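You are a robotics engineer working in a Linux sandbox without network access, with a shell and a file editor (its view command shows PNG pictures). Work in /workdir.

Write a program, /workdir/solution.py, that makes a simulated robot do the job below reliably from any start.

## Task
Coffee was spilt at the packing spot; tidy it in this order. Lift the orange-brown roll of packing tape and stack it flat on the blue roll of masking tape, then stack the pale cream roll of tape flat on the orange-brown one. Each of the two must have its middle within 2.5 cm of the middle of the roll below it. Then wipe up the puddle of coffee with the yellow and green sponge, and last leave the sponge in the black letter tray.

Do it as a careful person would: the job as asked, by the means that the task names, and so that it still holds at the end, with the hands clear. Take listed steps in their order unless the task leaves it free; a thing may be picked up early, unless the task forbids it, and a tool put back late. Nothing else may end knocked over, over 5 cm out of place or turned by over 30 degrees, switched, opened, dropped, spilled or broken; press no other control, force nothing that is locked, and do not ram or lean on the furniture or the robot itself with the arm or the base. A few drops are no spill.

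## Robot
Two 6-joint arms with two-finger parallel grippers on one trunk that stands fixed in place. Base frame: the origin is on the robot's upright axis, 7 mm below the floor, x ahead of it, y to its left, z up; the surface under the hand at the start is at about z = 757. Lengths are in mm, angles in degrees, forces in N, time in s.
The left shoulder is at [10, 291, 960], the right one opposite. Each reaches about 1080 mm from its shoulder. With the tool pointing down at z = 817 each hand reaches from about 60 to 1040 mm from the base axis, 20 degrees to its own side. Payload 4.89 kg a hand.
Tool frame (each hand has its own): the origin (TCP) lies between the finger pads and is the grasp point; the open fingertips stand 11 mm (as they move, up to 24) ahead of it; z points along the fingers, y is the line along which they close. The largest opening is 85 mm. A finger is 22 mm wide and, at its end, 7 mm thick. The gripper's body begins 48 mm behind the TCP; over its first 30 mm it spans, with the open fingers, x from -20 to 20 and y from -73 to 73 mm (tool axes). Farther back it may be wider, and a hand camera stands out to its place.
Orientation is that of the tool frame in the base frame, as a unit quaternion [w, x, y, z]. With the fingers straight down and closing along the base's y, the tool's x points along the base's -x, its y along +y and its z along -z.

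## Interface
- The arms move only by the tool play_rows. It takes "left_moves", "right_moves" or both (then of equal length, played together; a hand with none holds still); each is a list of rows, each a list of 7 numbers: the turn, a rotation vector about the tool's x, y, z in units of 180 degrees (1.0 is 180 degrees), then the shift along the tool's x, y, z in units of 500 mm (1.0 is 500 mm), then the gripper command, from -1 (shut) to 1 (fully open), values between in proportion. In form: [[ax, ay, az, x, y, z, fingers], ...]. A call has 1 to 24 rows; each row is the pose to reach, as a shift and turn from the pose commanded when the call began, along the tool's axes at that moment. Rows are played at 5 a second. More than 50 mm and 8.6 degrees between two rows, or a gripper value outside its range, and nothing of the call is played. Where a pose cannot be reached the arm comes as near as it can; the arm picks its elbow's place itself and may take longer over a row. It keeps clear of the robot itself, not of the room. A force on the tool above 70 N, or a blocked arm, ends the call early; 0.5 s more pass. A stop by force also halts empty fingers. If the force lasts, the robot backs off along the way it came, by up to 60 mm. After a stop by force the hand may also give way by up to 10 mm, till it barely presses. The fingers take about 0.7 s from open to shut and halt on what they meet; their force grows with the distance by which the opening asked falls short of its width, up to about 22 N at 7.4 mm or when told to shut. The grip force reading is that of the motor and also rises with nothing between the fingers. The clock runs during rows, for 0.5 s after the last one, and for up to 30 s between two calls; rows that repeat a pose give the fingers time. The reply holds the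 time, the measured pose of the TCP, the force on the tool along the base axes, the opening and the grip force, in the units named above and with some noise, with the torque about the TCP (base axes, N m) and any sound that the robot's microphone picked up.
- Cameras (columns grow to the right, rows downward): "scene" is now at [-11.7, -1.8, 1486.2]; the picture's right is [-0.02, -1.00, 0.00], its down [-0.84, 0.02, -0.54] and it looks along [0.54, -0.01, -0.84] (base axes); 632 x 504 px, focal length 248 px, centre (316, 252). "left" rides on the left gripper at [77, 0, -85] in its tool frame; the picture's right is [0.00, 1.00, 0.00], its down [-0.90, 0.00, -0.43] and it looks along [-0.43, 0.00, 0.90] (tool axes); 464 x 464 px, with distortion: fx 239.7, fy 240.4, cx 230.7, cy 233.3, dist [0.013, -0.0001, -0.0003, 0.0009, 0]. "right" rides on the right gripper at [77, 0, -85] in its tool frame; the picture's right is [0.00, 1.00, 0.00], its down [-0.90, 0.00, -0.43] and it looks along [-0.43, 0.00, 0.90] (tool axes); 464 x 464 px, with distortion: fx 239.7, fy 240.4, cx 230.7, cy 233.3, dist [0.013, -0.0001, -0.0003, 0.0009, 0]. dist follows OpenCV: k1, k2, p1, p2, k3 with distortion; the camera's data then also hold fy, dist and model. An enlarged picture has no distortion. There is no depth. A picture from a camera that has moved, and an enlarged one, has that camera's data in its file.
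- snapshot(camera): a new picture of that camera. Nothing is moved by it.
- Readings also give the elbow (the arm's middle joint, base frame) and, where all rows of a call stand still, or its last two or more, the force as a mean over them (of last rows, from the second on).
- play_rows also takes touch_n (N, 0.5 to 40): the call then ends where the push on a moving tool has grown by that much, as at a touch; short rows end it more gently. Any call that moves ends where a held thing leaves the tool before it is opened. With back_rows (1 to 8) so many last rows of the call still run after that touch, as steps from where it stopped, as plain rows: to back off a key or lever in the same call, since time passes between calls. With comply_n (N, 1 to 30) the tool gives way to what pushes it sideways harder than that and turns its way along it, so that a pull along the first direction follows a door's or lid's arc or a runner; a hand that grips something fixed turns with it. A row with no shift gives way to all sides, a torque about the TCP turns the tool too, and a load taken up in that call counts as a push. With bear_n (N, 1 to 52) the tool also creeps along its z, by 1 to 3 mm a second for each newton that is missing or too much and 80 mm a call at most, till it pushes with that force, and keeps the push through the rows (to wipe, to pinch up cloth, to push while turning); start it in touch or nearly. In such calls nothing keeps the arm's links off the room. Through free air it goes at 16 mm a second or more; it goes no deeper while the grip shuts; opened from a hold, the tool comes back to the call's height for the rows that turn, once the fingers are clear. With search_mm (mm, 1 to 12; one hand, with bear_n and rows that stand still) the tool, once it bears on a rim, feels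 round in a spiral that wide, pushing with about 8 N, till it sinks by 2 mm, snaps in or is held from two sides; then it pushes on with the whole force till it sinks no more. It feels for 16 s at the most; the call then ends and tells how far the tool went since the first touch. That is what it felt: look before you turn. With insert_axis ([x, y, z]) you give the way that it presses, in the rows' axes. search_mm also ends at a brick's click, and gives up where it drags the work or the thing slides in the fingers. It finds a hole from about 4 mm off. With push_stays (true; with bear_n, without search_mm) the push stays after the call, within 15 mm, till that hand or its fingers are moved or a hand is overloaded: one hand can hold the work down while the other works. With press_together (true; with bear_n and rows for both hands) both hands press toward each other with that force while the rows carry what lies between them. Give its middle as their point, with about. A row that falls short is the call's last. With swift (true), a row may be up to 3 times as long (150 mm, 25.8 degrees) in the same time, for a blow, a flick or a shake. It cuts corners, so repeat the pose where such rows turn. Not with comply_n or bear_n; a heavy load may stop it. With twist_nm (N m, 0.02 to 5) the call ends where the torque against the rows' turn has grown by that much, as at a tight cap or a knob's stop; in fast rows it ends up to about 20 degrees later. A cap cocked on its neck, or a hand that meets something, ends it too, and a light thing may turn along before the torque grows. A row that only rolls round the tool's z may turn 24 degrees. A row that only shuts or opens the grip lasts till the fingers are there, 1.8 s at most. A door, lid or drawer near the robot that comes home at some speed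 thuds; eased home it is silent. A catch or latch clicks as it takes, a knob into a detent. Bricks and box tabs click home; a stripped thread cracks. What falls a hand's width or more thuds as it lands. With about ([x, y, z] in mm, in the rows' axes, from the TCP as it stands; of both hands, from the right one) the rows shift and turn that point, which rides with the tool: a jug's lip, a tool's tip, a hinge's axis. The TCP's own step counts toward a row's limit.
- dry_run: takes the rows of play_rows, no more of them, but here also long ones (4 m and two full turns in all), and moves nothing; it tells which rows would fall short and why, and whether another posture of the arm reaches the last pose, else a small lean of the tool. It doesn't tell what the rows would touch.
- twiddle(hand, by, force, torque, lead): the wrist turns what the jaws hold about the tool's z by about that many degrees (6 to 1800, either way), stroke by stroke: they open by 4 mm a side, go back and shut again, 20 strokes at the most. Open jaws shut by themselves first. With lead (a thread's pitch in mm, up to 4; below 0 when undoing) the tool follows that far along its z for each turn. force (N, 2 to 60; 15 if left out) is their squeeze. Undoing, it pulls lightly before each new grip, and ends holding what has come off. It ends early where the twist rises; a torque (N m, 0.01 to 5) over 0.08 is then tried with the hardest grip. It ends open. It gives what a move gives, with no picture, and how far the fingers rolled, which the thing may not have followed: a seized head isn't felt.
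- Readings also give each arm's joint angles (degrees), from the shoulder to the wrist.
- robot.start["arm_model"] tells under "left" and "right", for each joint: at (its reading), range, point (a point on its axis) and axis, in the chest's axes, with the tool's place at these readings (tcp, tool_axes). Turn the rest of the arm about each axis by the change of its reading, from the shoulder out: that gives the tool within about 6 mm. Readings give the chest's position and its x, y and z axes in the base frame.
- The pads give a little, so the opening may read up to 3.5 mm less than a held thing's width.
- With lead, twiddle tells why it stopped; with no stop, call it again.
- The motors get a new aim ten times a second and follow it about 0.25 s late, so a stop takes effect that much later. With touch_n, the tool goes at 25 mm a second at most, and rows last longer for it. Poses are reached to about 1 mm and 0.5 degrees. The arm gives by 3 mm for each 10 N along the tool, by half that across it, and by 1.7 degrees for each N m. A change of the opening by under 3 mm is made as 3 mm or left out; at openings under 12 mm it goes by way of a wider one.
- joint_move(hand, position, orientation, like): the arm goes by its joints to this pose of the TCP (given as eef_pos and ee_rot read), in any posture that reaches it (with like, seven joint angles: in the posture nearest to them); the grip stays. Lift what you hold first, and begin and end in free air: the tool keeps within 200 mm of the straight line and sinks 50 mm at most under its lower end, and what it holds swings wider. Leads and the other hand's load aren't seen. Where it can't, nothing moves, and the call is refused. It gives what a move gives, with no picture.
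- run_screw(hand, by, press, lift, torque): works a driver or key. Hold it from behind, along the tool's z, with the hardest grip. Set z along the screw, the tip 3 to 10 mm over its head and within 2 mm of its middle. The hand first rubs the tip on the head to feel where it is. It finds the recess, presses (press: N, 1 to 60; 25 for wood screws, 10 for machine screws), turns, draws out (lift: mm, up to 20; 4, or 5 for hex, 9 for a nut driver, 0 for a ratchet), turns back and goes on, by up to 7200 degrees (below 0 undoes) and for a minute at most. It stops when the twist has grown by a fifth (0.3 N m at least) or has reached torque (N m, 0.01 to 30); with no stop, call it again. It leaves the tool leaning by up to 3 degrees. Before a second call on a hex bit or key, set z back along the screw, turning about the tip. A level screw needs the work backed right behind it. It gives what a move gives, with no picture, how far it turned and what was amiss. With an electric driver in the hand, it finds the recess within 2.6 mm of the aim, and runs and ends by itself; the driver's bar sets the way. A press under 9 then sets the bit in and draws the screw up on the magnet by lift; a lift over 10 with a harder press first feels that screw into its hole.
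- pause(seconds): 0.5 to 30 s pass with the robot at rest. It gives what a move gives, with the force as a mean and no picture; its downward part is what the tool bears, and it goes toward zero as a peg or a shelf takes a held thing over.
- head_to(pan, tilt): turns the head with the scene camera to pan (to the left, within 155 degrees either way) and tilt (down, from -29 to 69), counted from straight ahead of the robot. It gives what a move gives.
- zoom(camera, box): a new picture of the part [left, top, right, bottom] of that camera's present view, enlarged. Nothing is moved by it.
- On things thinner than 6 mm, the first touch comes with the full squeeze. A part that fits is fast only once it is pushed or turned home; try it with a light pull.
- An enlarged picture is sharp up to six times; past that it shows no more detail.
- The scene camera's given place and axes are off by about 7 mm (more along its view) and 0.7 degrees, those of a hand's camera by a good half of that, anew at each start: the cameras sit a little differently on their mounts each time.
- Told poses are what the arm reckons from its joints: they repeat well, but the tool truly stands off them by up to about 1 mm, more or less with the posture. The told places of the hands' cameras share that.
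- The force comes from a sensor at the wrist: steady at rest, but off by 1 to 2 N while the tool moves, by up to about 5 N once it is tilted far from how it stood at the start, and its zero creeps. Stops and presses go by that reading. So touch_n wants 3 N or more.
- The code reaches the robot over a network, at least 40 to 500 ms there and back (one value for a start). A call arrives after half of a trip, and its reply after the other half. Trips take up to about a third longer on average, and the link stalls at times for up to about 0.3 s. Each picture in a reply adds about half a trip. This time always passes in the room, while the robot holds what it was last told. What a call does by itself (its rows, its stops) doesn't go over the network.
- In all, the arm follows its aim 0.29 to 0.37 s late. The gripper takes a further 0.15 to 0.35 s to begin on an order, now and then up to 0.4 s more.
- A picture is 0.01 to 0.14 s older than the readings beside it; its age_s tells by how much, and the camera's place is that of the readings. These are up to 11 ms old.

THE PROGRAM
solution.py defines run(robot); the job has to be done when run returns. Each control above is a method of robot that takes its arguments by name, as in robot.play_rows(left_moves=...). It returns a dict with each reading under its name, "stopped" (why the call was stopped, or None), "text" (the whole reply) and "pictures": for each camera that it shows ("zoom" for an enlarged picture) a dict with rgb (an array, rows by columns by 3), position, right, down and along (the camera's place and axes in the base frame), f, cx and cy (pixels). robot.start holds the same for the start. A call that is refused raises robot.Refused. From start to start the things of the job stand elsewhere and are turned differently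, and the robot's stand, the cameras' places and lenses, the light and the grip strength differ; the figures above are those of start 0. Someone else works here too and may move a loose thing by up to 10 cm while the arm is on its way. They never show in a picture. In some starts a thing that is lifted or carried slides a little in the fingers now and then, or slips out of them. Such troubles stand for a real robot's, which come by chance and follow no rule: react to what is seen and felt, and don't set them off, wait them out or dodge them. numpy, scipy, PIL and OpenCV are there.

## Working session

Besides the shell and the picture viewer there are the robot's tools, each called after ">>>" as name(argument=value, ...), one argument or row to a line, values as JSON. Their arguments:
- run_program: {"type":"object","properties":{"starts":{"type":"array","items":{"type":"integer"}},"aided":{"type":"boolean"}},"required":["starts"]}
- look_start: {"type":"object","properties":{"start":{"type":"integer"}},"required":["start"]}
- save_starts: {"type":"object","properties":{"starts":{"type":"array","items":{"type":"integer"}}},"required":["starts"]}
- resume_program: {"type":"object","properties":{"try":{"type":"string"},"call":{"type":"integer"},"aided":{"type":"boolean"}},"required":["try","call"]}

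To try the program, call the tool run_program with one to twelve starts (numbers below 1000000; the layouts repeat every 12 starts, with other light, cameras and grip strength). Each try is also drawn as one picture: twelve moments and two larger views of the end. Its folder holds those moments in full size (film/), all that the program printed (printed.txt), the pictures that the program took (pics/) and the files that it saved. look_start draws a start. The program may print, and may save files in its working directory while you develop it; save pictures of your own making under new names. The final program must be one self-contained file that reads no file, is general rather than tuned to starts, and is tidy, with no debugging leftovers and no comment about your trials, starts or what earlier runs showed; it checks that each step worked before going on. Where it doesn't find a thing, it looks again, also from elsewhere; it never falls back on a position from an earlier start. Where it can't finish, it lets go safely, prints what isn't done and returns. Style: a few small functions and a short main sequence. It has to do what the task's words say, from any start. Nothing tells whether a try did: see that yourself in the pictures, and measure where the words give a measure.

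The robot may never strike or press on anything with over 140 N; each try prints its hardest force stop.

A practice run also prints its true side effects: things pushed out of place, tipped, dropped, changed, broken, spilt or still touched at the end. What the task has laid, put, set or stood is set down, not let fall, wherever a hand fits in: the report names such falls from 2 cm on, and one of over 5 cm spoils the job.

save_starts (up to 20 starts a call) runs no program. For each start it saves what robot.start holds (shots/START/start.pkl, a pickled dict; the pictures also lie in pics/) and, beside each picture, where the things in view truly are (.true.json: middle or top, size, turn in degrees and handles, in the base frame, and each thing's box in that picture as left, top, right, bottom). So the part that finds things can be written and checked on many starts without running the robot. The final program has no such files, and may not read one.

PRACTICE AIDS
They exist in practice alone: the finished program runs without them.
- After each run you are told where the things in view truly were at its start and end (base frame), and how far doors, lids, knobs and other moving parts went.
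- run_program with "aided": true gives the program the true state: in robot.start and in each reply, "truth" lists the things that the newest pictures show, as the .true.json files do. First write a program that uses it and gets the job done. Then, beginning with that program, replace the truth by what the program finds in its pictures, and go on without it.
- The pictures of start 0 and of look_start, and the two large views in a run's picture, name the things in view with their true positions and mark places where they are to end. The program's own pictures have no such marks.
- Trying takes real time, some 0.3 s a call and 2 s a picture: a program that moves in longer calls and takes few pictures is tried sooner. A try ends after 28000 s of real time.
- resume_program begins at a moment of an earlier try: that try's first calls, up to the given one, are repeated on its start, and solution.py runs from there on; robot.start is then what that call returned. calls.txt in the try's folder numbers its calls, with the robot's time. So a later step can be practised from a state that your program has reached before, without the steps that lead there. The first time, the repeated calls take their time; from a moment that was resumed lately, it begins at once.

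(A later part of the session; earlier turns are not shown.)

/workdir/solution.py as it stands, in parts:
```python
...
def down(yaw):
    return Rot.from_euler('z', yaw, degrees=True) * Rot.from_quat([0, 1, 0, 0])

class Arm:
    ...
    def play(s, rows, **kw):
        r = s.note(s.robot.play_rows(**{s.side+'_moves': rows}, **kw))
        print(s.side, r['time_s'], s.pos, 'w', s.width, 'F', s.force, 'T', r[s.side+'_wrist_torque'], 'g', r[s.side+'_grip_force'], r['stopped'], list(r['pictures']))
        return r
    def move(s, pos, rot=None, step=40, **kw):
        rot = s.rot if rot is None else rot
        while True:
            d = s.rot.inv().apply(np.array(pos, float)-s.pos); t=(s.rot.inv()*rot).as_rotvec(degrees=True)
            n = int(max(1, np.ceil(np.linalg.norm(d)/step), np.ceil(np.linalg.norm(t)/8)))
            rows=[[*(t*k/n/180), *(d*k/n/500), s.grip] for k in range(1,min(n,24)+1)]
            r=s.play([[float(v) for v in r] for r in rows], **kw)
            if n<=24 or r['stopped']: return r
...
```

View /workdir/pics/m.png

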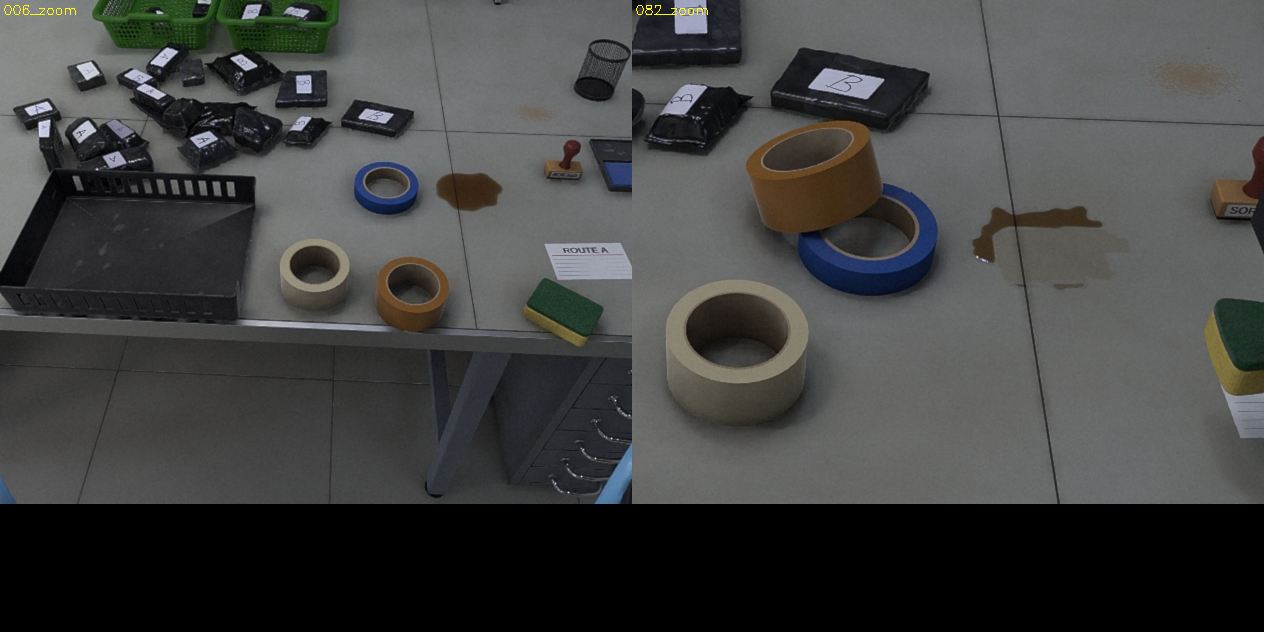

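```bash
cd /workdir; sed -n '1,/^def run/p' solution.py | head -n -1 > dev/lib0.py; cp dev/lib0.py solution.py; cat >> solution.py <<'EOF'
def run(robot):
    R = Arm(robot,'right'); R.grip=48/42.5-1
    z0=757
    def look():
        R.move(R.pos+[0,0,25],down(90))
        R.move([620,-400,z0+60],down(90))
        robot.zoom(camera='scene',box=[325,185,430,269])
    robot.zoom(camera='scene',box=[325,185,430,269])
    robot.pause(seconds=30)
    robot.zoom(camera='scene',box=[325,185,430,269])
    for k in range(4):
        R.move([735,-255,z0+60],down(90))
        R.move([735,-255,z0+38],down(90))
        R.move([735,-255,z0+15],down(90),touch_n=4,step=3)
        pts=[(735,-255),(735,-340),(775,-340),(775,-255),(815,-255),(815,-340)]
        P=[]
        for a,b in zip(pts,pts[1:]):
            a,b=np.array(a,float),np.array(b,float); n=int(np.ceil(np.linalg.norm(b-a)/15))
            P+=[a+(b-a)*i/n for i in range(1,n+1)]
        rows=[[0,0,0,*map(float,R.rot.inv().apply([*(p-R.pos[:2]),0])/500),R.grip] for p in P]
        r=R.play(rows,bear_n=6); print(r['text'].split('head pan')[1])
        look()
EOF
```

```text
(no output)
```

>>> resume_program(
  try="002_start0",
  call=69,
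  aided=true,
)

```text
start 0: the program ran to its end; ended at 173 s after 31 calls; force stops 0; side effects: sponge is still touched; picture: runs/003_start0/film.png
truly, at the start (base frame, mm): roll of packing tape middle [540.0, -151.0, 781.0], turned -101.0 degrees; masking tape middle [785.0, -135.0, 770.0], turned 45.0 degrees; roll of packing tape middle [576.0, -8.0, 781.0], turned 69.0 degrees; sponge middle [514.0, -372.0, 774.0]; docket tray middle [637.0, 267.0, 790.0], turned -3.0 degrees; docket middle [626.0, -453.0, 757.0], turned -89.0 degrees; docket middle [618.0, -613.0, 757.0], turned -96.0 degrees; rubber stamp middle [836.0, -464.0, 795.0], turned -93.0 degrees; 10 by 8 by 4 cm soft parcel middle [889.0, 191.0, 775.0], turned -57.0 degrees; 13 by 6 by 4 cm bundled parcel middle [823.0, 347.0, 779.0], turned -65.0 degrees; marker pen middle [580.0, -761.0, 766.0], turned -18.0 degrees; 9 by 9 by 4 cm bundled parcel middle [933.0, 107.0, 783.0], turned -16.0 degrees
truly, at the end (base frame, mm): roll of packing tape middle [828.0, -91.0, 800.0], turned -87.0 degrees; masking tape middle [787.0, -134.0, 770.0], turned 46.0 degrees; roll of packing tape middle [648.0, -25.0, 781.0], turned 70.0 degrees; sponge middle [620.0, -400.0, 801.0]; docket tray middle [637.0, 267.0, 790.0], turned -3.0 degrees; docket middle [626.0, -453.0, 757.0], turned -89.0 degrees; docket middle [618.0, -613.0, 757.0], turned -96.0 degrees; rubber stamp middle [836.0, -464.0, 795.0], turned -93.0 degrees; top drawer middle [654.0, -635.0, 545.0], slid to 0.0 (shut 0.0, open 315.0); second drawer middle [654.0, -635.0, 449.0], slid to 0.0 (shut 0.0, open 315.0)
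truly, parts that move: top drawer slides from 0 (shut) to 315 (open) mm: 0 at the start, 0 to 0 on the way, 0 at the end; second drawer slides from 0 (shut) to 315 (open) mm: 0 at the start, 0 to 0 on the way, 0 at the end
]
, tilt: [0.0, 48.0]
right 129.7 [ 814.1 -340.5  805.3] w 49.6 F [-0.3  0.1 -0.8] T [-0.03, -0.06, -0.03] g 5.2 None []
right 131.8 [ 620.2 -400.1  817.6] w 49.6 F [0.1 0.  0.1] T [0.0, 0.02, 0.0] g 4.7 None []
right 133.8 [ 735.  -254.7  816.5] w 49.6 F [-0.4  0.2 -0.1] T [-0.04, -0.08, 0.0] g 4.6 None []
right 134.9 [ 735.2 -254.9  795. ] w 49.6 F [-0.4  0.1 -0.2] T [-0.04, -0.07, 0.0] g 5.2 None []
right 136.6 [ 735.5 -254.9  787.8] w 49.9 F [-0.2  0.2  2.5] T [-0.02, -0.01, -0.01] g 5.9 stopped in row 5 (right hand): the force on the tool changed by as much as was asked; the commanded pose now lies on the row's line, as far along as the tool got []
right 142.3 [ 814.9 -338.4  783.8] w 50.6 F [-0.5  4.1  6.1] T [-0.08, -0.11, -0.01] g 6.9 None []
, tilt: [0.0, 48.0]
right 143.3 [ 814.9 -339.4  806.1] w 49.6 F [-0.2 -0.2 -0.5] T [0.02, -0.03, -0.02] g 5.7 None []
right 145.3 [ 619.9 -400.3  816.9] w 49.6 F [-0.9 -0.3  0.1] T [0.03, -0.12, -0.01] g 5.1 None []
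right 147.4 [ 735.2 -254.8  817.4] w 49.6 F [-0.3 -0.5  0.2] T [0.06, -0.08, 0.0] g 4.5 None []
right 148.4 [ 735.6 -254.7  795.7] w 49.6 F [ 0.  -0.4  1. ] T [0.06, -0.01, 0.01] g 5.7 None []
right 150.3 [ 735.6 -255.1  786.8] w 49.9 F [-0.5 -0.1  3. ] T [0.07, -0.05, -0.01] g 5.9 stopped in row 6 (right hand): the force on the tool changed by as much as was asked; the commanded pose now lies on the row's line, as far along as the tool got []
right 155.9 [ 814.9 -338.5  784. ] w 50.6 F [-0.2  3.3  5.5] T [-0.05, -0.05, -0.01] g 6.6 None []
, tilt: [0.0, 48.0]
right 156.9 [ 814.6 -340.5  805.8] w 49.6 F [ 0.4  0.3 -0.1] T [-0.06, 0.05, -0.02] g 5.6 None []
right 159.0 [ 619.7 -399.1  818.1] w 49.6 F [ 0.1  0.2 -0.4] T [-0.03, 0.03, -0.02] g 5.2 None []
right 161.2 [ 735.4 -254.8  816.6] w 49.6 F [-1.1 -0.4 -0.2] T [0.05, -0.18, 0.0] g 5.3 None []
right 162.2 [ 735.7 -255.6  794.6] w 49.6 F [-0.1  0.2 -0.2] T [-0.05, -0.02, 0.01] g 5.5 None []
right 163.9 [ 735.9 -255.5  788.6] w 49.9 F [0.3 0.1 1. ] T [-0.03, 0.05, -0.01] g 6.1 stopped in row 5 (right hand): the force on the tool changed by as much as was asked; the commanded pose now lies on the row's line, as far along as the tool got []
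right 169.5 [ 814.8 -339.1  783.8] w 50.6 F [-0.7  3.6  5.6] T [-0.03, -0.11, 0.0] g 6.8 None []
, tilt: [0.0, 48.0]
right 170.7 [ 814.5 -339.7  805.9] w 49.6 F [-0.1 -0.1 -0.2] T [0.01, -0.05, -0.01] g 4.7 None []
right 172.8 [ 620.  -399.6  817.3] w 49.6 F [-0.4  0.5  0.4] T [-0.08, -0.06, -0.01] g 5.1 None []
```

```bash
cd /workdir; ls runs/003_start0/pics | tr '\n' ' '; python3 - <<'EOF'
import glob,cv2,numpy as np
fs=sorted(glob.glob('runs/003_start0/pics/*zoom.png'))[-6:]
a=[];b=[]
for f in fs:
    im=cv2.imread(f)[130:400,130:460]
    g=cv2.GaussianBlur(im.astype(np.float32),(0,0),2)
    c=np.log(g[...,2]+3)-np.log(g[...,0]+3); c-=np.median(c)
    a.append(im); b.append(cv2.applyColorMap(np.clip(c*800+60,0,255).astype(np.uint8),cv2.COLORMAP_JET))
cv2.imwrite('pics/m.png',np.vstack([np.hstack(a),np.hstack(b)]))
EOF
```

```text
084_right.json 084_right.png 085_zoom.json 085_zoom.png 089_zoom.json 089_zoom.png 097_zoom.json 097_zoom.png 106_zoom.json 106_zoom.png 114_zoom.json 114_zoom.png 122_zoom.json 122_zoom.png 
```

View /workdir/pics/m.png

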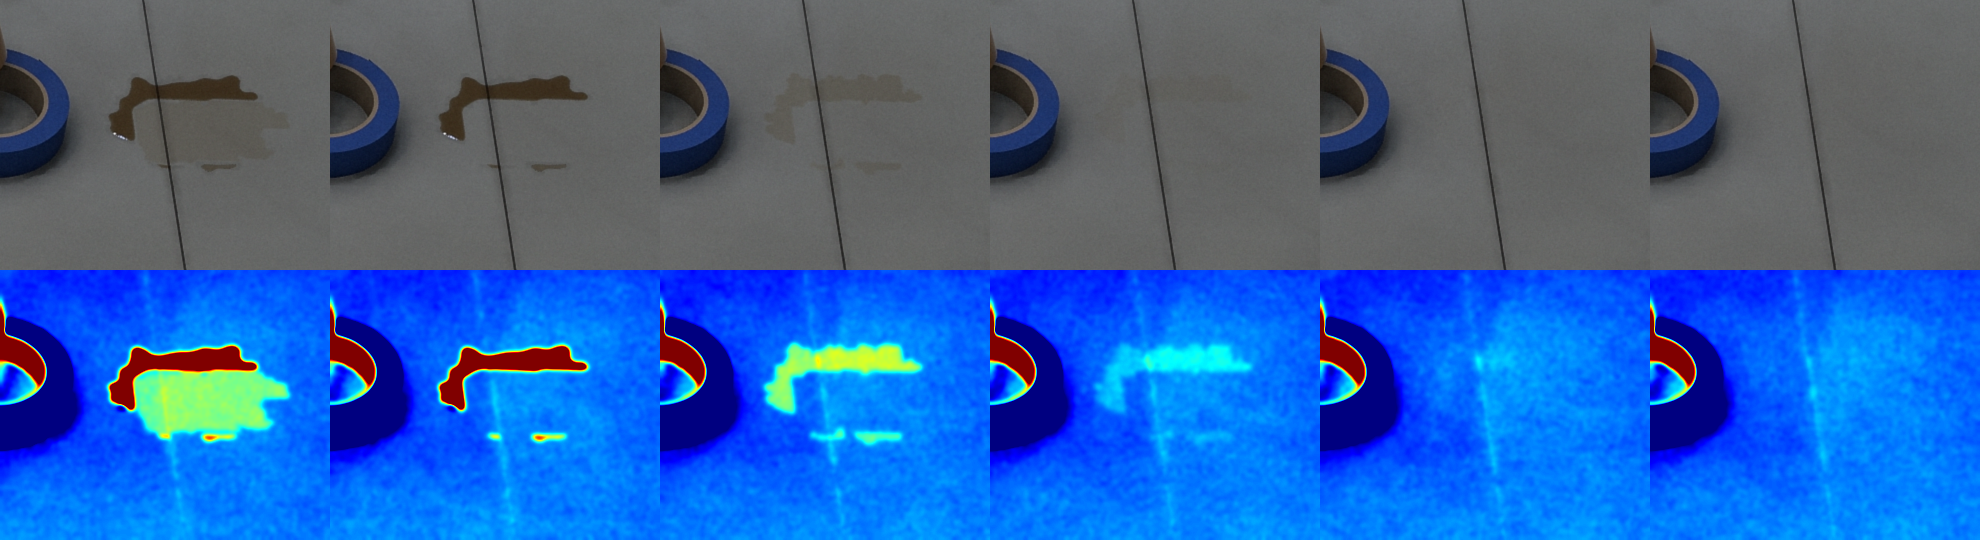

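>>> save_starts(
  starts=[20,21,22,23,24,25,26,27,28,29,30,31,32,33,34,35,36,37,38,39],
)

```text
shots/20: start.pkl, pics/000_scene.true.json, pics/000_right.true.json, pics/000_left.true.json
shots/21: start.pkl, pics/000_scene.true.json, pics/000_right.true.json, pics/000_left.true.json
shots/22: start.pkl, pics/000_scene.true.json, pics/000_right.true.json, pics/000_left.true.json
shots/23: start.pkl, pics/000_scene.true.json, pics/000_right.true.json, pics/000_left.true.json
shots/24: start.pkl, pics/000_scene.true.json, pics/000_right.true.json, pics/000_left.true.json
shots/25: start.pkl, pics/000_scene.true.json, pics/000_right.true.json, pics/000_left.true.json
shots/26: start.pkl, pics/000_scene.true.json, pics/000_right.true.json, pics/000_left.true.json
shots/27: start.pkl, pics/000_scene.true.json, pics/000_right.true.json, pics/000_left.true.json
shots/28: start.pkl, pics/000_scene.true.json, pics/000_right.true.json, pics/000_left.true.json
shots/29: start.pkl, pics/000_scene.true.json, pics/000_right.true.json, pics/000_left.true.json
shots/30: start.pkl, pics/000_scene.true.json, pics/000_right.true.json, pics/000_left.true.json
shots/31: start.pkl, pics/000_scene.true.json, pics/000_right.true.json, pics/000_left.true.json
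shots/32: start.pkl, pics/000_scene.true.json, pics/000_right.true.json, pics/000_left.true.json
shots/33: start.pkl, pics/000_scene.true.json, pics/000_right.true.json, pics/000_left.true.json
shots/34: start.pkl, pics/000_scene.true.json, pics/000_right.true.json, pics/000_left.true.json
shots/35: start.pkl, pics/000_scene.true.json, pics/000_right.true.json, pics/000_left.true.json
shots/36: start.pkl, pics/000_scene.true.json, pics/000_right.true.json, pics/000_left.true.json
shots/37: start.pkl, pics/000_scene.true.json, pics/000_right.true.json, pics/000_left.true.json
shots/38: start.pkl, pics/000_scene.true.json, pics/000_right.true.json, pics/000_left.true.json
shots/39: start.pkl, pics/000_scene.true.json, pics/000_right.true.json, pics/000_left.true.json
```

```bash
cd /workdir; cat > dev/colours.py <<'EOF'
import pickle, json, numpy as np, cv2, glob
from collections import defaultdict
def project(pic, P):
    d=np.asarray(P,float)-pic['position']; z=d@pic['along']; x=d@pic['right']/z; y=d@pic['down']/z
    k=1+pic.get('dist',[0])[0]*(x*x+y*y)
    return np.stack([pic['cx']+pic['f']*x*k, pic['cy']+pic.get('fy',pic['f'])*y*k],-1)
def shades(pic):
    l=np.log(cv2.GaussianBlur(pic['rgb'].astype(np.float32),(0,0),0.8)+6)
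    f=np.dstack([l.mean(2),l[...,0]-l[...,1],l[...,1]-l[...,2]])
    m=f[...,0]>np.percentile(f[...,0],75)-0.5
    return f-np.median(f[m],0), np.median(f[m],0)
D=defaultdict(list)
for s in range(40):
    d=pickle.load(open(f'shots/{s}/start.pkl','rb'))
    T=json.load(open(f'shots/{s}/pics/000_scene.true.json'))['things']
    rolls=[t for t in T if t['name'].startswith('roll')]
    if len(rolls)<2: continue
    a=np.linspace(0,6.28,40); ring=np.c_[np.cos(a),np.sin(a),0*a]
    P={'orange':np.array(rolls[0]['centre'])+[0,0,24]+46*ring,'cream':np.array(rolls[1]['centre'])+[0,0,24]+46*ring,
       'hole_o':np.array(rolls[0]['centre'])+[0,0,24]+28*ring,'hole_c':np.array(rolls[1]['centre'])+[0,0,24]+28*ring}
    for t in T:
        if t['name']=='masking tape': P['blue']=np.array(t['centre'])+[0,0,12]+48*ring
        if t['name']=='sponge': P['green']=np.array(t['centre'])+[0,0,16]+12*ring
        if t['name']=='docket tray': P['tray']=np.array(t['centre'])+[0,0,0]+70*ring
    for c,p in d['pictures'].items():
        f,ref=shades(p); D[('ref',c=='scene')].append(ref[None])
        for k,X in P.items():
            uv=project(p,X).round().astype(int); ok=(uv>=0).all(1)&(uv[:,0]<f.shape[1])&(uv[:,1]<(265 if c!='scene' else 500))
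            if ok.sum()>20: D[(k,c=='scene')].append(f[uv[ok,1],uv[ok,0]])
np.set_printoptions(precision=2,suppress=True,linewidth=200)
for k in sorted(D):
    v=np.vstack(D[k]); print(k,len(D[k]),*[np.percentile(v[:,i],[3,25,50,75,97]) for i in range(3)])
EOF
python3 dev/colours.py
python3 - <<'EOF'
import pickle, numpy as np, cv2
ims=[]
for s in range(20,40):
    d=pickle.load(open(f'/workdir/shots/{s}/start.pkl','rb'))
    im=cv2.resize(d['pictures']['left' if s%2 else 'right']['rgb'][:380],None,fx=0.75,fy=0.75,interpolation=cv2.INTER_AREA)
    cv2.putText(im,str(s),(5,25),0,0.8,(255,255,0),2)
    ims.append(im)
M=np.vstack([np.hstack(ims[i:i+5]) for i in range(0,20,5)])
cv2.imwrite('/workdir/pics/m.png',M[...,::-1])
EOF
```

```text
('blue', False) 11 [-0.53 -0.39 -0.36 -0.31 -0.12] [-0.46 -0.34 -0.27 -0.24 -0.02] [-0.65 -0.59 -0.55 -0.52 -0.21]
('blue', True) 40 [-1.2  -0.56 -0.32 -0.16  0.12] [-0.52 -0.27 -0.11 -0.01  0.13] [-0.63 -0.5  -0.32 -0.09  0.16]
('cream', False) 42 [-0.14  0.13  0.18  0.25  0.36] [0.02 0.04 0.05 0.06 0.07] [0.06 0.12 0.13 0.14 0.15]
('cream', True) 40 [-1.05 -0.29  0.06  0.2   0.35] [0.   0.04 0.05 0.07 0.15] [0.03 0.11 0.14 0.17 0.26]
('green', False) 29 [-0.99 -0.91 -0.87 -0.84 -0.78] [-0.66 -0.61 -0.58 -0.56 -0.51] [0.28 0.3  0.32 0.33 0.36]
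('green', True) 40 [-0.83 -0.74 -0.69 -0.62 -0.52] [-0.54 -0.49 -0.46 -0.42 -0.31] [0.18 0.24 0.26 0.28 0.32]
('hole_c', False) 43 [-1.49 -0.85 -0.58 -0.43 -0.24] [-0.02  0.    0.1   0.13  0.15] [-0.01  0.02  0.15  0.18  0.23]
('hole_c', True) 40 [-1.32 -0.97 -0.74 -0.2   0.29] [-0.    0.05  0.08  0.13  0.16] [0.03 0.12 0.16 0.22 0.28]
('hole_o', False) 45 [-1.57 -1.2  -0.91 -0.5  -0.03] [-0.01  0.02  0.12  0.15  0.19] [-0.03  0.02  0.18  0.23  0.28]
('hole_o', True) 40 [-1.32 -0.97 -0.62 -0.36 -0.2 ] [0.01 0.13 0.16 0.22 0.33] [0.03 0.18 0.24 0.3  0.52]
('orange', False) 44 [-0.57 -0.41 -0.29 -0.13  0.47] [0.06 0.2  0.29 0.34 0.38] [-0.01  0.18  0.35  0.49  0.67]
('orange', True) 40 [-1.1  -0.55 -0.34 -0.22  0.1 ] [0.01 0.17 0.25 0.32 0.37] [0.03 0.23 0.33 0.46 0.61]
('ref', False) 80 [4.45 4.57 4.65 4.7  4.78] [-0.08 -0.03 -0.01  0.    0.03] [-0.02  0.02  0.04  0.05  0.08]
('ref', True) 40 [4.44 4.5  4.56 4.64 4.81] [-0.08 -0.04 -0.02 -0.    0.04] [-0.04 -0.    0.01  0.03  0.07]
('tray', False) 40 [-0.75 -0.62 -0.47 -0.24  0.16] [-0.01  0.    0.01  0.02  0.03] [-0.1  -0.08 -0.06 -0.05 -0.03]
('tray', True) 40 [-0.86 -0.76 -0.69 -0.62 -0.43] [-0.01  0.01  0.02  0.03  0.05] [-0.08 -0.05 -0.03 -0.02  0.  ]
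```

View /workdir/pics/m.png

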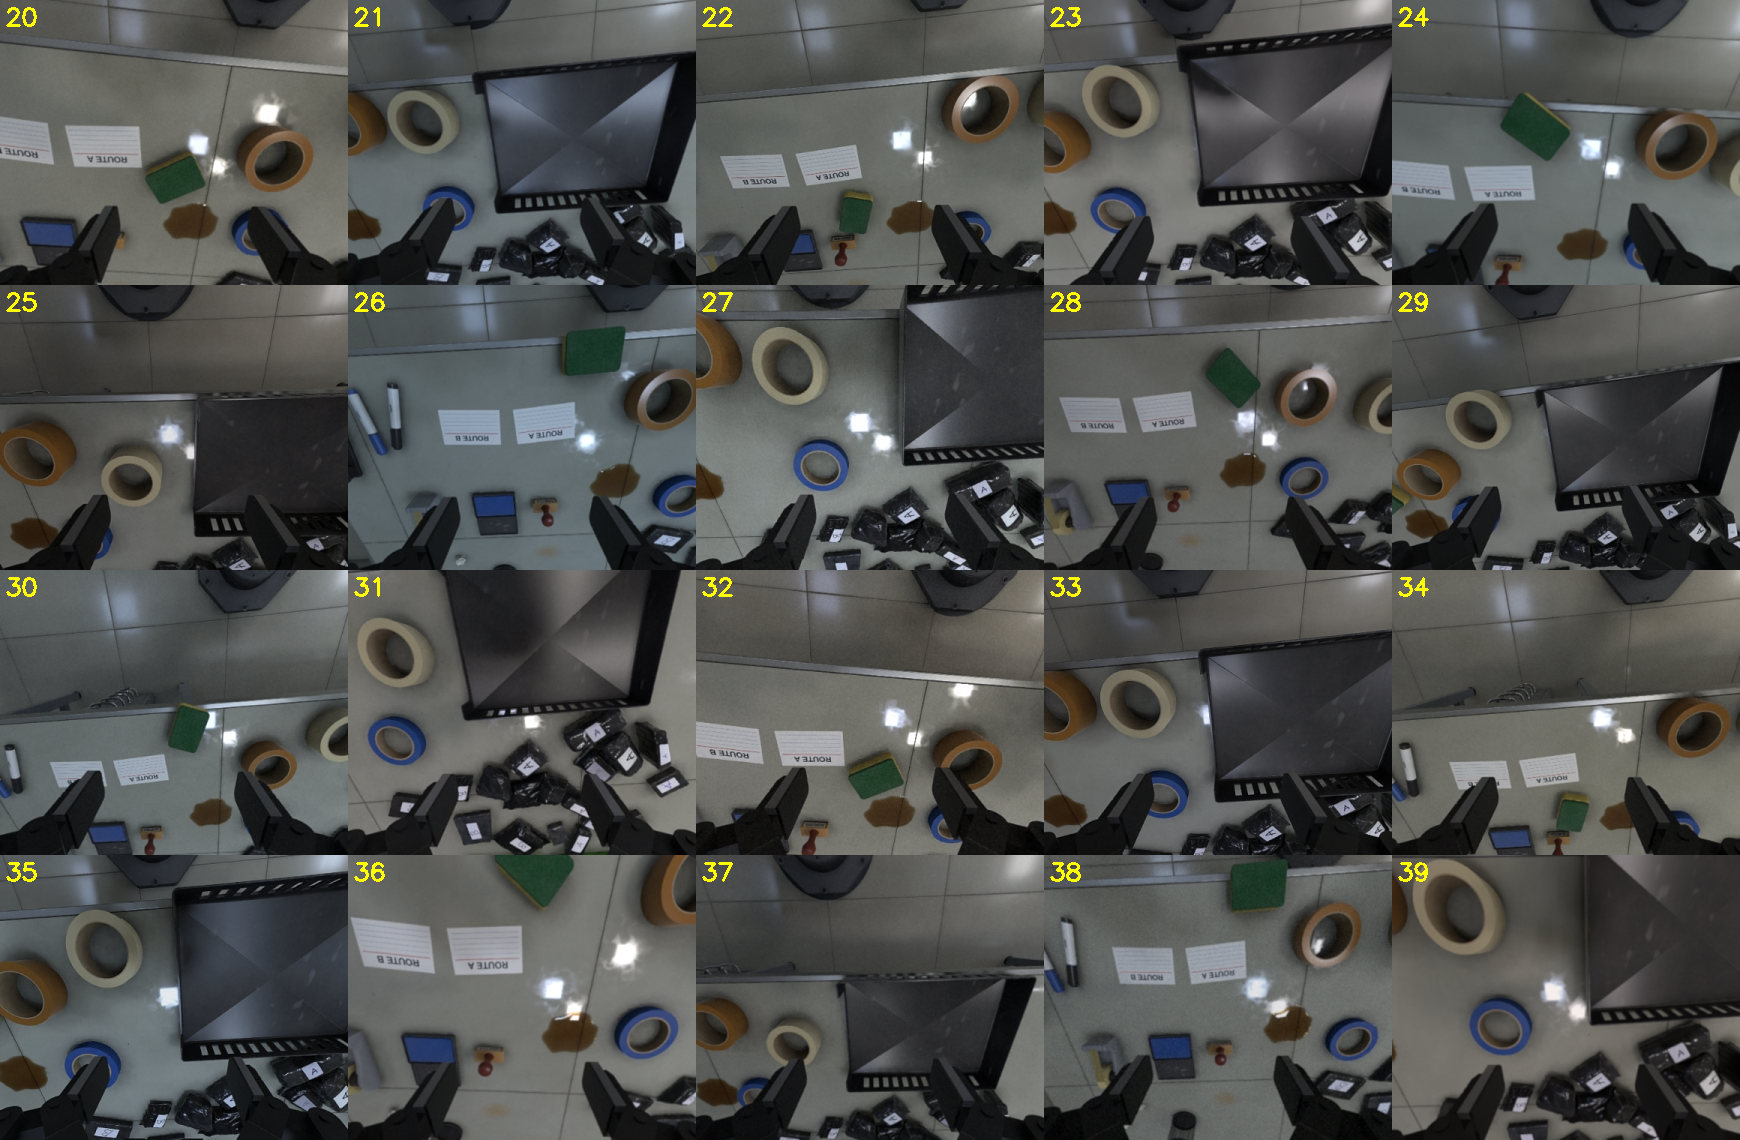

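```bash
cd /workdir; cat > dev/vis.py <<'EOF'
from collections import namedtuple
import cv2
import numpy as np
from scipy.spatial.transform import Rotation

UP = np.array([0.0, 0.0, 1.0])
BORE = 38.0

def ramp(value, low, high):
    return np.clip((value - low) / (high - low), 0, 1)

def colour_maps(rgb):
    rgb = cv2.GaussianBlur(rgb.astype(np.float32), (0, 0), 0.8) + 4
    light = rgb.mean(2)
    grey = (light > 0.6 * np.percentile(light, 75)) & (np.ptp(rgb, axis=2) < 0.25 * light)
    rgb /= np.median(rgb[grey], axis=0)
    light, red, warm = rgb.mean(2), rgb[..., 0] - rgb[..., 1], rgb[..., 1] - rgb[..., 2]
    return {
        "shade": np.log(rgb),
        "orange": ramp(red, 0.10, 0.17),
        "cream": ramp(warm, 0.06, 0.12) * ramp(red, 0.16, 0.11) * ramp(light, 0.7, 0.95),
        "blue": ramp(-warm, 0.12, 0.25),
        "green": ramp(-red, 0.06, 0.14) * ramp(warm, 0.0, 0.05),
        "black": ramp(light, 0.7, 0.4),
    }

class View:
    def __init__(self, picture):
        self.camera, self.maps = picture, colour_maps(picture["rgb"])
    def pixels(self, points):
        c = self.camera
        x, y, z = np.moveaxis((points - c["position"]) @ np.array([c["right"], c["down"], c["along"]]).T, -1, 0)
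        x, y = x / np.maximum(z, 1), y / np.maximum(z, 1)
        bulge = 1 + c.get("dist", [0])[0] * (x * x + y * y)
        return np.float32([c["cx"] + c["f"] * x * bulge, c["cy"] + c.get("fy", c["f"]) * y * bulge])
    def sample(self, name, points):
        return cv2.remap(self.maps[name], *self.pixels(points), cv2.INTER_LINEAR)

Roll = namedtuple("Roll", "colour radius height")
ORANGE, CREAM, BLUE = Roll("orange", 52.5, 48), Roll("cream", 52.5, 48), Roll("blue", 56, 25)
A = np.radians(np.arange(0, 360, 10))
CIRCLE = np.c_[np.cos(A), np.sin(A), 0 * A]

def grid(centre, reach, step):
    s = np.arange(-reach, reach + step, step)
    return np.dstack([*np.meshgrid(s, s), np.zeros((len(s), len(s)))]) + centre

def ring_score(view, roll, poses, gap):
    tilt = Rotation.from_rotvec(np.c_[poses[:, 3:], np.zeros(len(poses))], degrees=True).as_matrix()
    spokes = CIRCLE @ tilt.transpose(0, 2, 1)
    def on(name, radius):
        return view.sample(name, poses[:, None, :3] + radius * spokes)
    colour = on(roll.colour, 46.5)
    inner = np.maximum((on("shade", BORE + gap) - on("shade", BORE - gap)).max(2), 0)
    outer = np.abs(on("shade", roll.radius + gap) - on("shade", roll.radius - gap)).max(2)
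    edges = inner / (inner + 0.3) + outer / (outer + 0.3)
    return (colour * (0.5 + edges) * (1 - on(roll.colour, BORE - 6))).mean(1)

def refine(score, pose, spread, rounds=10):
    rng, cov = np.random.default_rng(0), np.diag(np.square(spread))
    for _ in range(rounds):
        poses = rng.multivariate_normal(pose, cov, 400)
        best = poses[np.argsort(-score(poses))[:30]]
        cov = (best - pose).T @ (best - pose) / len(best)
        pose = best.mean(0)
    return pose, score(pose[None])[0]

def find_roll(view, roll, near, reach, spread=(4,4,8,5,5)):
    places = grid(near, reach, 4).reshape(-1, 3)
    poses = np.c_[places, np.zeros((len(places), 2))]
    sc = np.concatenate([ring_score(view, roll, p, 3) for p in np.array_split(poses, len(poses)//5000+1)])
    pose = poses[sc.argmax()]
    pose, s = refine(lambda p: ring_score(view, roll, p, 3), pose, spread, 6)
    pose, s = refine(lambda p: ring_score(view, roll, p, 1.2), pose, np.array(spread)/2, 8)
    return pose, s
EOF
cat > dev/t1.py <<'EOF'
import pickle, json, time, sys
sys.path.insert(0,'dev'); from vis import *
np.set_printoptions(precision=1,suppress=True,linewidth=200)
def tops(T):
    rolls=[t for t in T if t['name'].startswith('roll')]; o={}
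    if len(rolls)==2: o={ORANGE:np.array(rolls[0]['centre'])+24*UP,CREAM:np.array(rolls[1]['centre'])+24*UP}
    for t in T:
        if t['name']=='masking tape': o[BLUE]=np.array(t['centre'])+12.5*UP
    return o
for tag,r in pickle.load(open('runs/002_start0/log.pkl','rb'))[:19]:
    v=View(list(r['pictures'].values())[0]); out=[]
    for roll,c in tops(r['truth']).items():
        t=time.time(); p,s=find_roll(v,roll,c+[10,10,6],100)
        out.append(f"{roll.colour[0]} {p[:3]-c} {p[3:]} {s:.2f}" if s>.2 else f"{roll.colour[0]} {s:.2f}")
    print(tag,*out,sep=' | ')
print(time.time()-t)
for s in range(0,40,2):
    d=pickle.load(open(f'shots/{s}/start.pkl','rb'))
    T=tops(json.load(open(f'shots/{s}/pics/000_scene.true.json'))['things']); out=[]
    for cam in ['scene','right','left']:
        v=View(d['pictures'][cam])
        for roll,c in T.items():
            u=v.pixels(c)
            if cam=='scene' and roll!=ORANGE: continue
            if cam!='scene' and not(40<u[0]<424 and 40<u[1]<250): continue
            p,sc=find_roll(v,roll,c+[10,10,6],60)
            out.append(f"{cam[0]}{roll.colour[0]} {p[:3]-c} {p[3:]} {sc:.2f}")
    print(s,*out,sep=' | ')
EOF
python3 dev/t1.py
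```

```text
s0 | o [ 45.9   2.5 -31.7] [ 1.2 -0.4] 1.09 | c [27.3 11.6 -5.3] [1.  0.2] 1.14 | b [22.3 11.4  4.5] [-0.5 -0.8] 1.04
zoom | o [26.8  5.7 -9.4] [ 0.6 -0.7] 1.49 | c [16.4 10.4  5.7] [ 0.6 -0.5] 1.49 | b [14.1 11.1  9.6] [0.7 0.3] 1.50
over | o [  3.1  -3.2 -19.1] [ -0.2 -19.7] 1.09 | c [  1.8  -1.6 -10.3] [ 0.3 -0.1] 1.72 | b [ 3.  -3.1 -9.1] [-0.3  0.6] 1.57
hover | o [ 3.3 -2.5 -9.3] [0.2 0.4] 1.57 | c [ 3.8 -0.1 -9.6] [0.1 0.2] 1.75 | b [ 12.2  -1.7 -15.3] [-0.  -0.9] 1.13
pre | o [ 3.3 -1.5 -8.8] [-0.6  0.3] 1.54 | c [-3.1 -7.4 -4.2] [-3.3  1. ] 0.53 | b 0.05
at | o [ 3.8 -0.7 -8.1] [-0.4 -0.3] 1.45 | c 0.05 | b 0.00
held | o [ 4.  -1.3 -7.3] [-0.6  1.1] 1.19 | c [ -1.6 -10.3 -20.9] [-28.2  -5.7] 0.37 | b [-47.6 -12.5  -2.3] [-7.2 22.6] 0.36
near | o [ 3.2 -1.3 -7. ] [-0.2  1. ] 1.25 | c 0.02 | b [  5.9   6.7 -24.8] [-15.1  10.2] 0.39
above | o [ 3.3 -1.4 -7.2] [-0.2 -0.1] 1.29 | c 0.00 | b [-7.4 -3.5  2. ] [-9.  -5.1] 0.72
placed | o [ 3.6 -1.7 -9.7] [0.4 2.1] 1.66 | c 0.01 | b 0.12
hover | o [-6.1 -1.9 -0.7] [-1.4  2.6] 0.64 | c [ 2.4 -3.4 -6. ] [0.2 1.3] 1.31 | b [-5.9  5.7 -2. ] [ -7.4 -21.8] 0.42
pre | o [-15.5   7.4 -13.4] [ 5.1 20.2] 0.36 | c [ 0.5 -0.8 -7.5] [-1.7 -0.1] 1.13 | b [-32.8   6.9   3.4] [-1.3 -9.6] 0.21
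at | o 0.00 | c [ 26.5   8.1 -24.7] [9.8 1.9] 0.74 | b [-71.2  24.8  18.9] [23.4 14.9] 0.30
held | o 0.17 | c [  6.3   2.3 -12.5] [-20.2   5.4] 0.50 | b 0.00
near | o [ 3.2 -3.  -8. ] [ 2.7 -0.5] 0.71 | c [ -1.5   1.4 -37.3] [-23.9  -0.6] 0.32 | b [ -3.1  11.7 -42.3] [21.  22.3] 0.57
above | o [ 5.4  0.1 -9.5] [ 0.5 -0.4] 1.12 | c 0.00 | b [ 2.7 -1.7 -7.7] [ 1.3 -0.1] 1.15
placed | o [ 16.8  12.9 -24.3] [-16.4  15.4] 1.25 | c [ 1.8 -2.6 -6.7] [-2.1  0.8] 0.72 | b [ 2.1 -2.5 -6.3] [-0.5  1.7] 1.03
puddle0 | o [ 11.6   8.4 -15. ] [-17.8  16.9] 1.56 | c [  2.9   6.1 -17.4] [ 1.1 -4.4] 0.50 | b [ 1.7 -2.9 -7.3] [-1.8  0. ] 1.12
puddle90 | o [ 11.4  15.3 -14.7] [-17.4  16.4] 1.40 | c [ -2.   21.3 -22.4] [ 1.9 -1.1] 1.02 | b [  3.    2.8 -10.7] [-1.2  2.8] 1.14
0.08615851402282715
0 | so [ 39.8   3.5 -23. ] [3.3 0.5] 1.07 | lc [ 4.1 -2.1 -6.7] [ 1.7 -1.2] 1.48
2 | so [ 17.1  -7.  -32.9] [ 1.2 -0.7] 1.26 | ro [ 6.3  3.9 -4.4] [ 2.1 -0.2] 1.46 | lc [-3.7 -1.6 -4.7] [ 0.5 -0.5] 1.42
4 | so [ 60.8  -1.2 -62.9] [1.4 0.3] 1.05 | lc [-0.9 -2.3 -5.9] [ 0.7 -0.5] 1.37
6 | so [ 47.7  -3.6 -26.9] [ 0.8 -0.4] 1.15 | ro [ 3.6  7.4 -6.5] [0.5 0.3] 1.52 | lc [-4.4 -0.3  4.8] [ 0.6 -0.3] 1.48
8 | so [ 59.2 -21.8 -56.7] [1.4 0.8] 1.02 | lc [-4.   4.4  1.3] [ 0.5 -0.3] 1.57
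10 | so [ 23.9 -11.  -16.8] [ 0.4 -1.2] 1.27 | lc [ 1.   0.6 -1.3] [ 0.8 -0.4] 1.32
12 | so [  2.8  -5.  -27.1] [1.2 0.3] 1.24 | ro [ 3.5 -1.  -5.9] [0.6 1.4] 1.66 | lc [-1.3  1.  -6.1] [ 0.  -0.1] 1.42
14 | so [ 25.9  11.4 -29.2] [ 2.8 -0.1] 1.22 | ro [ 2.1  2.  -7.1] [ 2.  -2.7] 1.20 | lc [ 3.7 -4.2 -8.4] [ 0.8 -1.2] 1.44
16 | so [ 32.2 -16.4 -19.1] [1.8 1.5] 1.04 | ro [ 4.2 -6.  -8.4] [ 1.1 -0.9] 1.59 | lc [-1.5 -5.2 -3.2] [ 0.5 -0.4] 1.35
18 | so [ 44.4   8.7 -31.7] [ 2.1 -1.6] 1.25 | ro [  6.7   1.6 -12.4] [0.6 0.5] 1.56 | lc [-4.5  0.3 -1. ] [2.  0.1] 1.27
20 | so [ 27.6  -5.8 -26. ] [-0.3  2. ] 1.17 | ro [ 3.1 10.5 -5.6] [ 0.1 -0.6] 1.64 | lc [  1.9   2.7 -11. ] [ 0.1 -0.3] 1.59
22 | so [ 33.6   2.6 -20.1] [ 1.  -1.2] 1.24 | ro [-6.1 -0.7 -5.8] [ 2.5 -0.6] 1.62 | lc [-3.3  3.6  4.7] [ 0.1 -0.1] 1.53
24 | so [ 29.4   4.3 -36.4] [ 0.3 -0.5] 1.24 | ro [-2.5  3.7 -5.4] [2.  0.1] 1.64 | lo [  3.7  -6.5 -17.7] [0.9 0.6] 1.28 | lc [ 2.9  0.1 -9.5] [ 1.4 -1.1] 1.33
26 | so [ 37.8  -7.  -34.9] [1.8 0.3] 1.18 | ro [-0.1  6.  -2.9] [-1.8 -0.3] 1.48 | lc [-0.7 -0.6 -4.2] [ 0.8 -0.7] 1.44
28 | so [ 37.1 -16.2 -36.3] [ 1.8 -1. ] 1.20 | ro [-0.4  2.6 -0.1] [-0.9  0.2] 1.37 | lc [-2.1 -2.5 -1.5] [10.  0.] 1.11
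30 | so [ 45.9  -7.7 -27.2] [ 0.5 -1.2] 1.27 | lc [ 4.3 -1.  -3.7] [ 1.  -0.6] 1.23
32 | so [ 49.   -4.  -39.5] [ 2.3 -1.2] 1.11
34 | so [ 18.2   7.1 -33.1] [ 1.  -0.4] 1.32 | ro [ 2.9  1.5 -7.9] [0.1 0.4] 1.64 | lc [-0.9  3.7 -6.1] [-0.1 -0.5] 1.51
36 | so [ 39.1   7.1 -35.8] [0.  0.1] 1.20 | rb [-0.1  1.6 -4.1] [0.9 0.4] 1.57 | lc [-1.2  0.2  2. ] [ 2.1 -1.8] 1.34
38 | so [ 33.2  -8.  -11.2] [ 0.7 -1.2] 1.26 | ro [  1.4   1.6 -13.1] [0.4 1.1] 1.59 | rb [  4.7   2.1 -12. ] [1.3 0. ] 1.50 | lc [ 3.5  3.5 -0.3] [ 0.3 -0.6] 1.55
```

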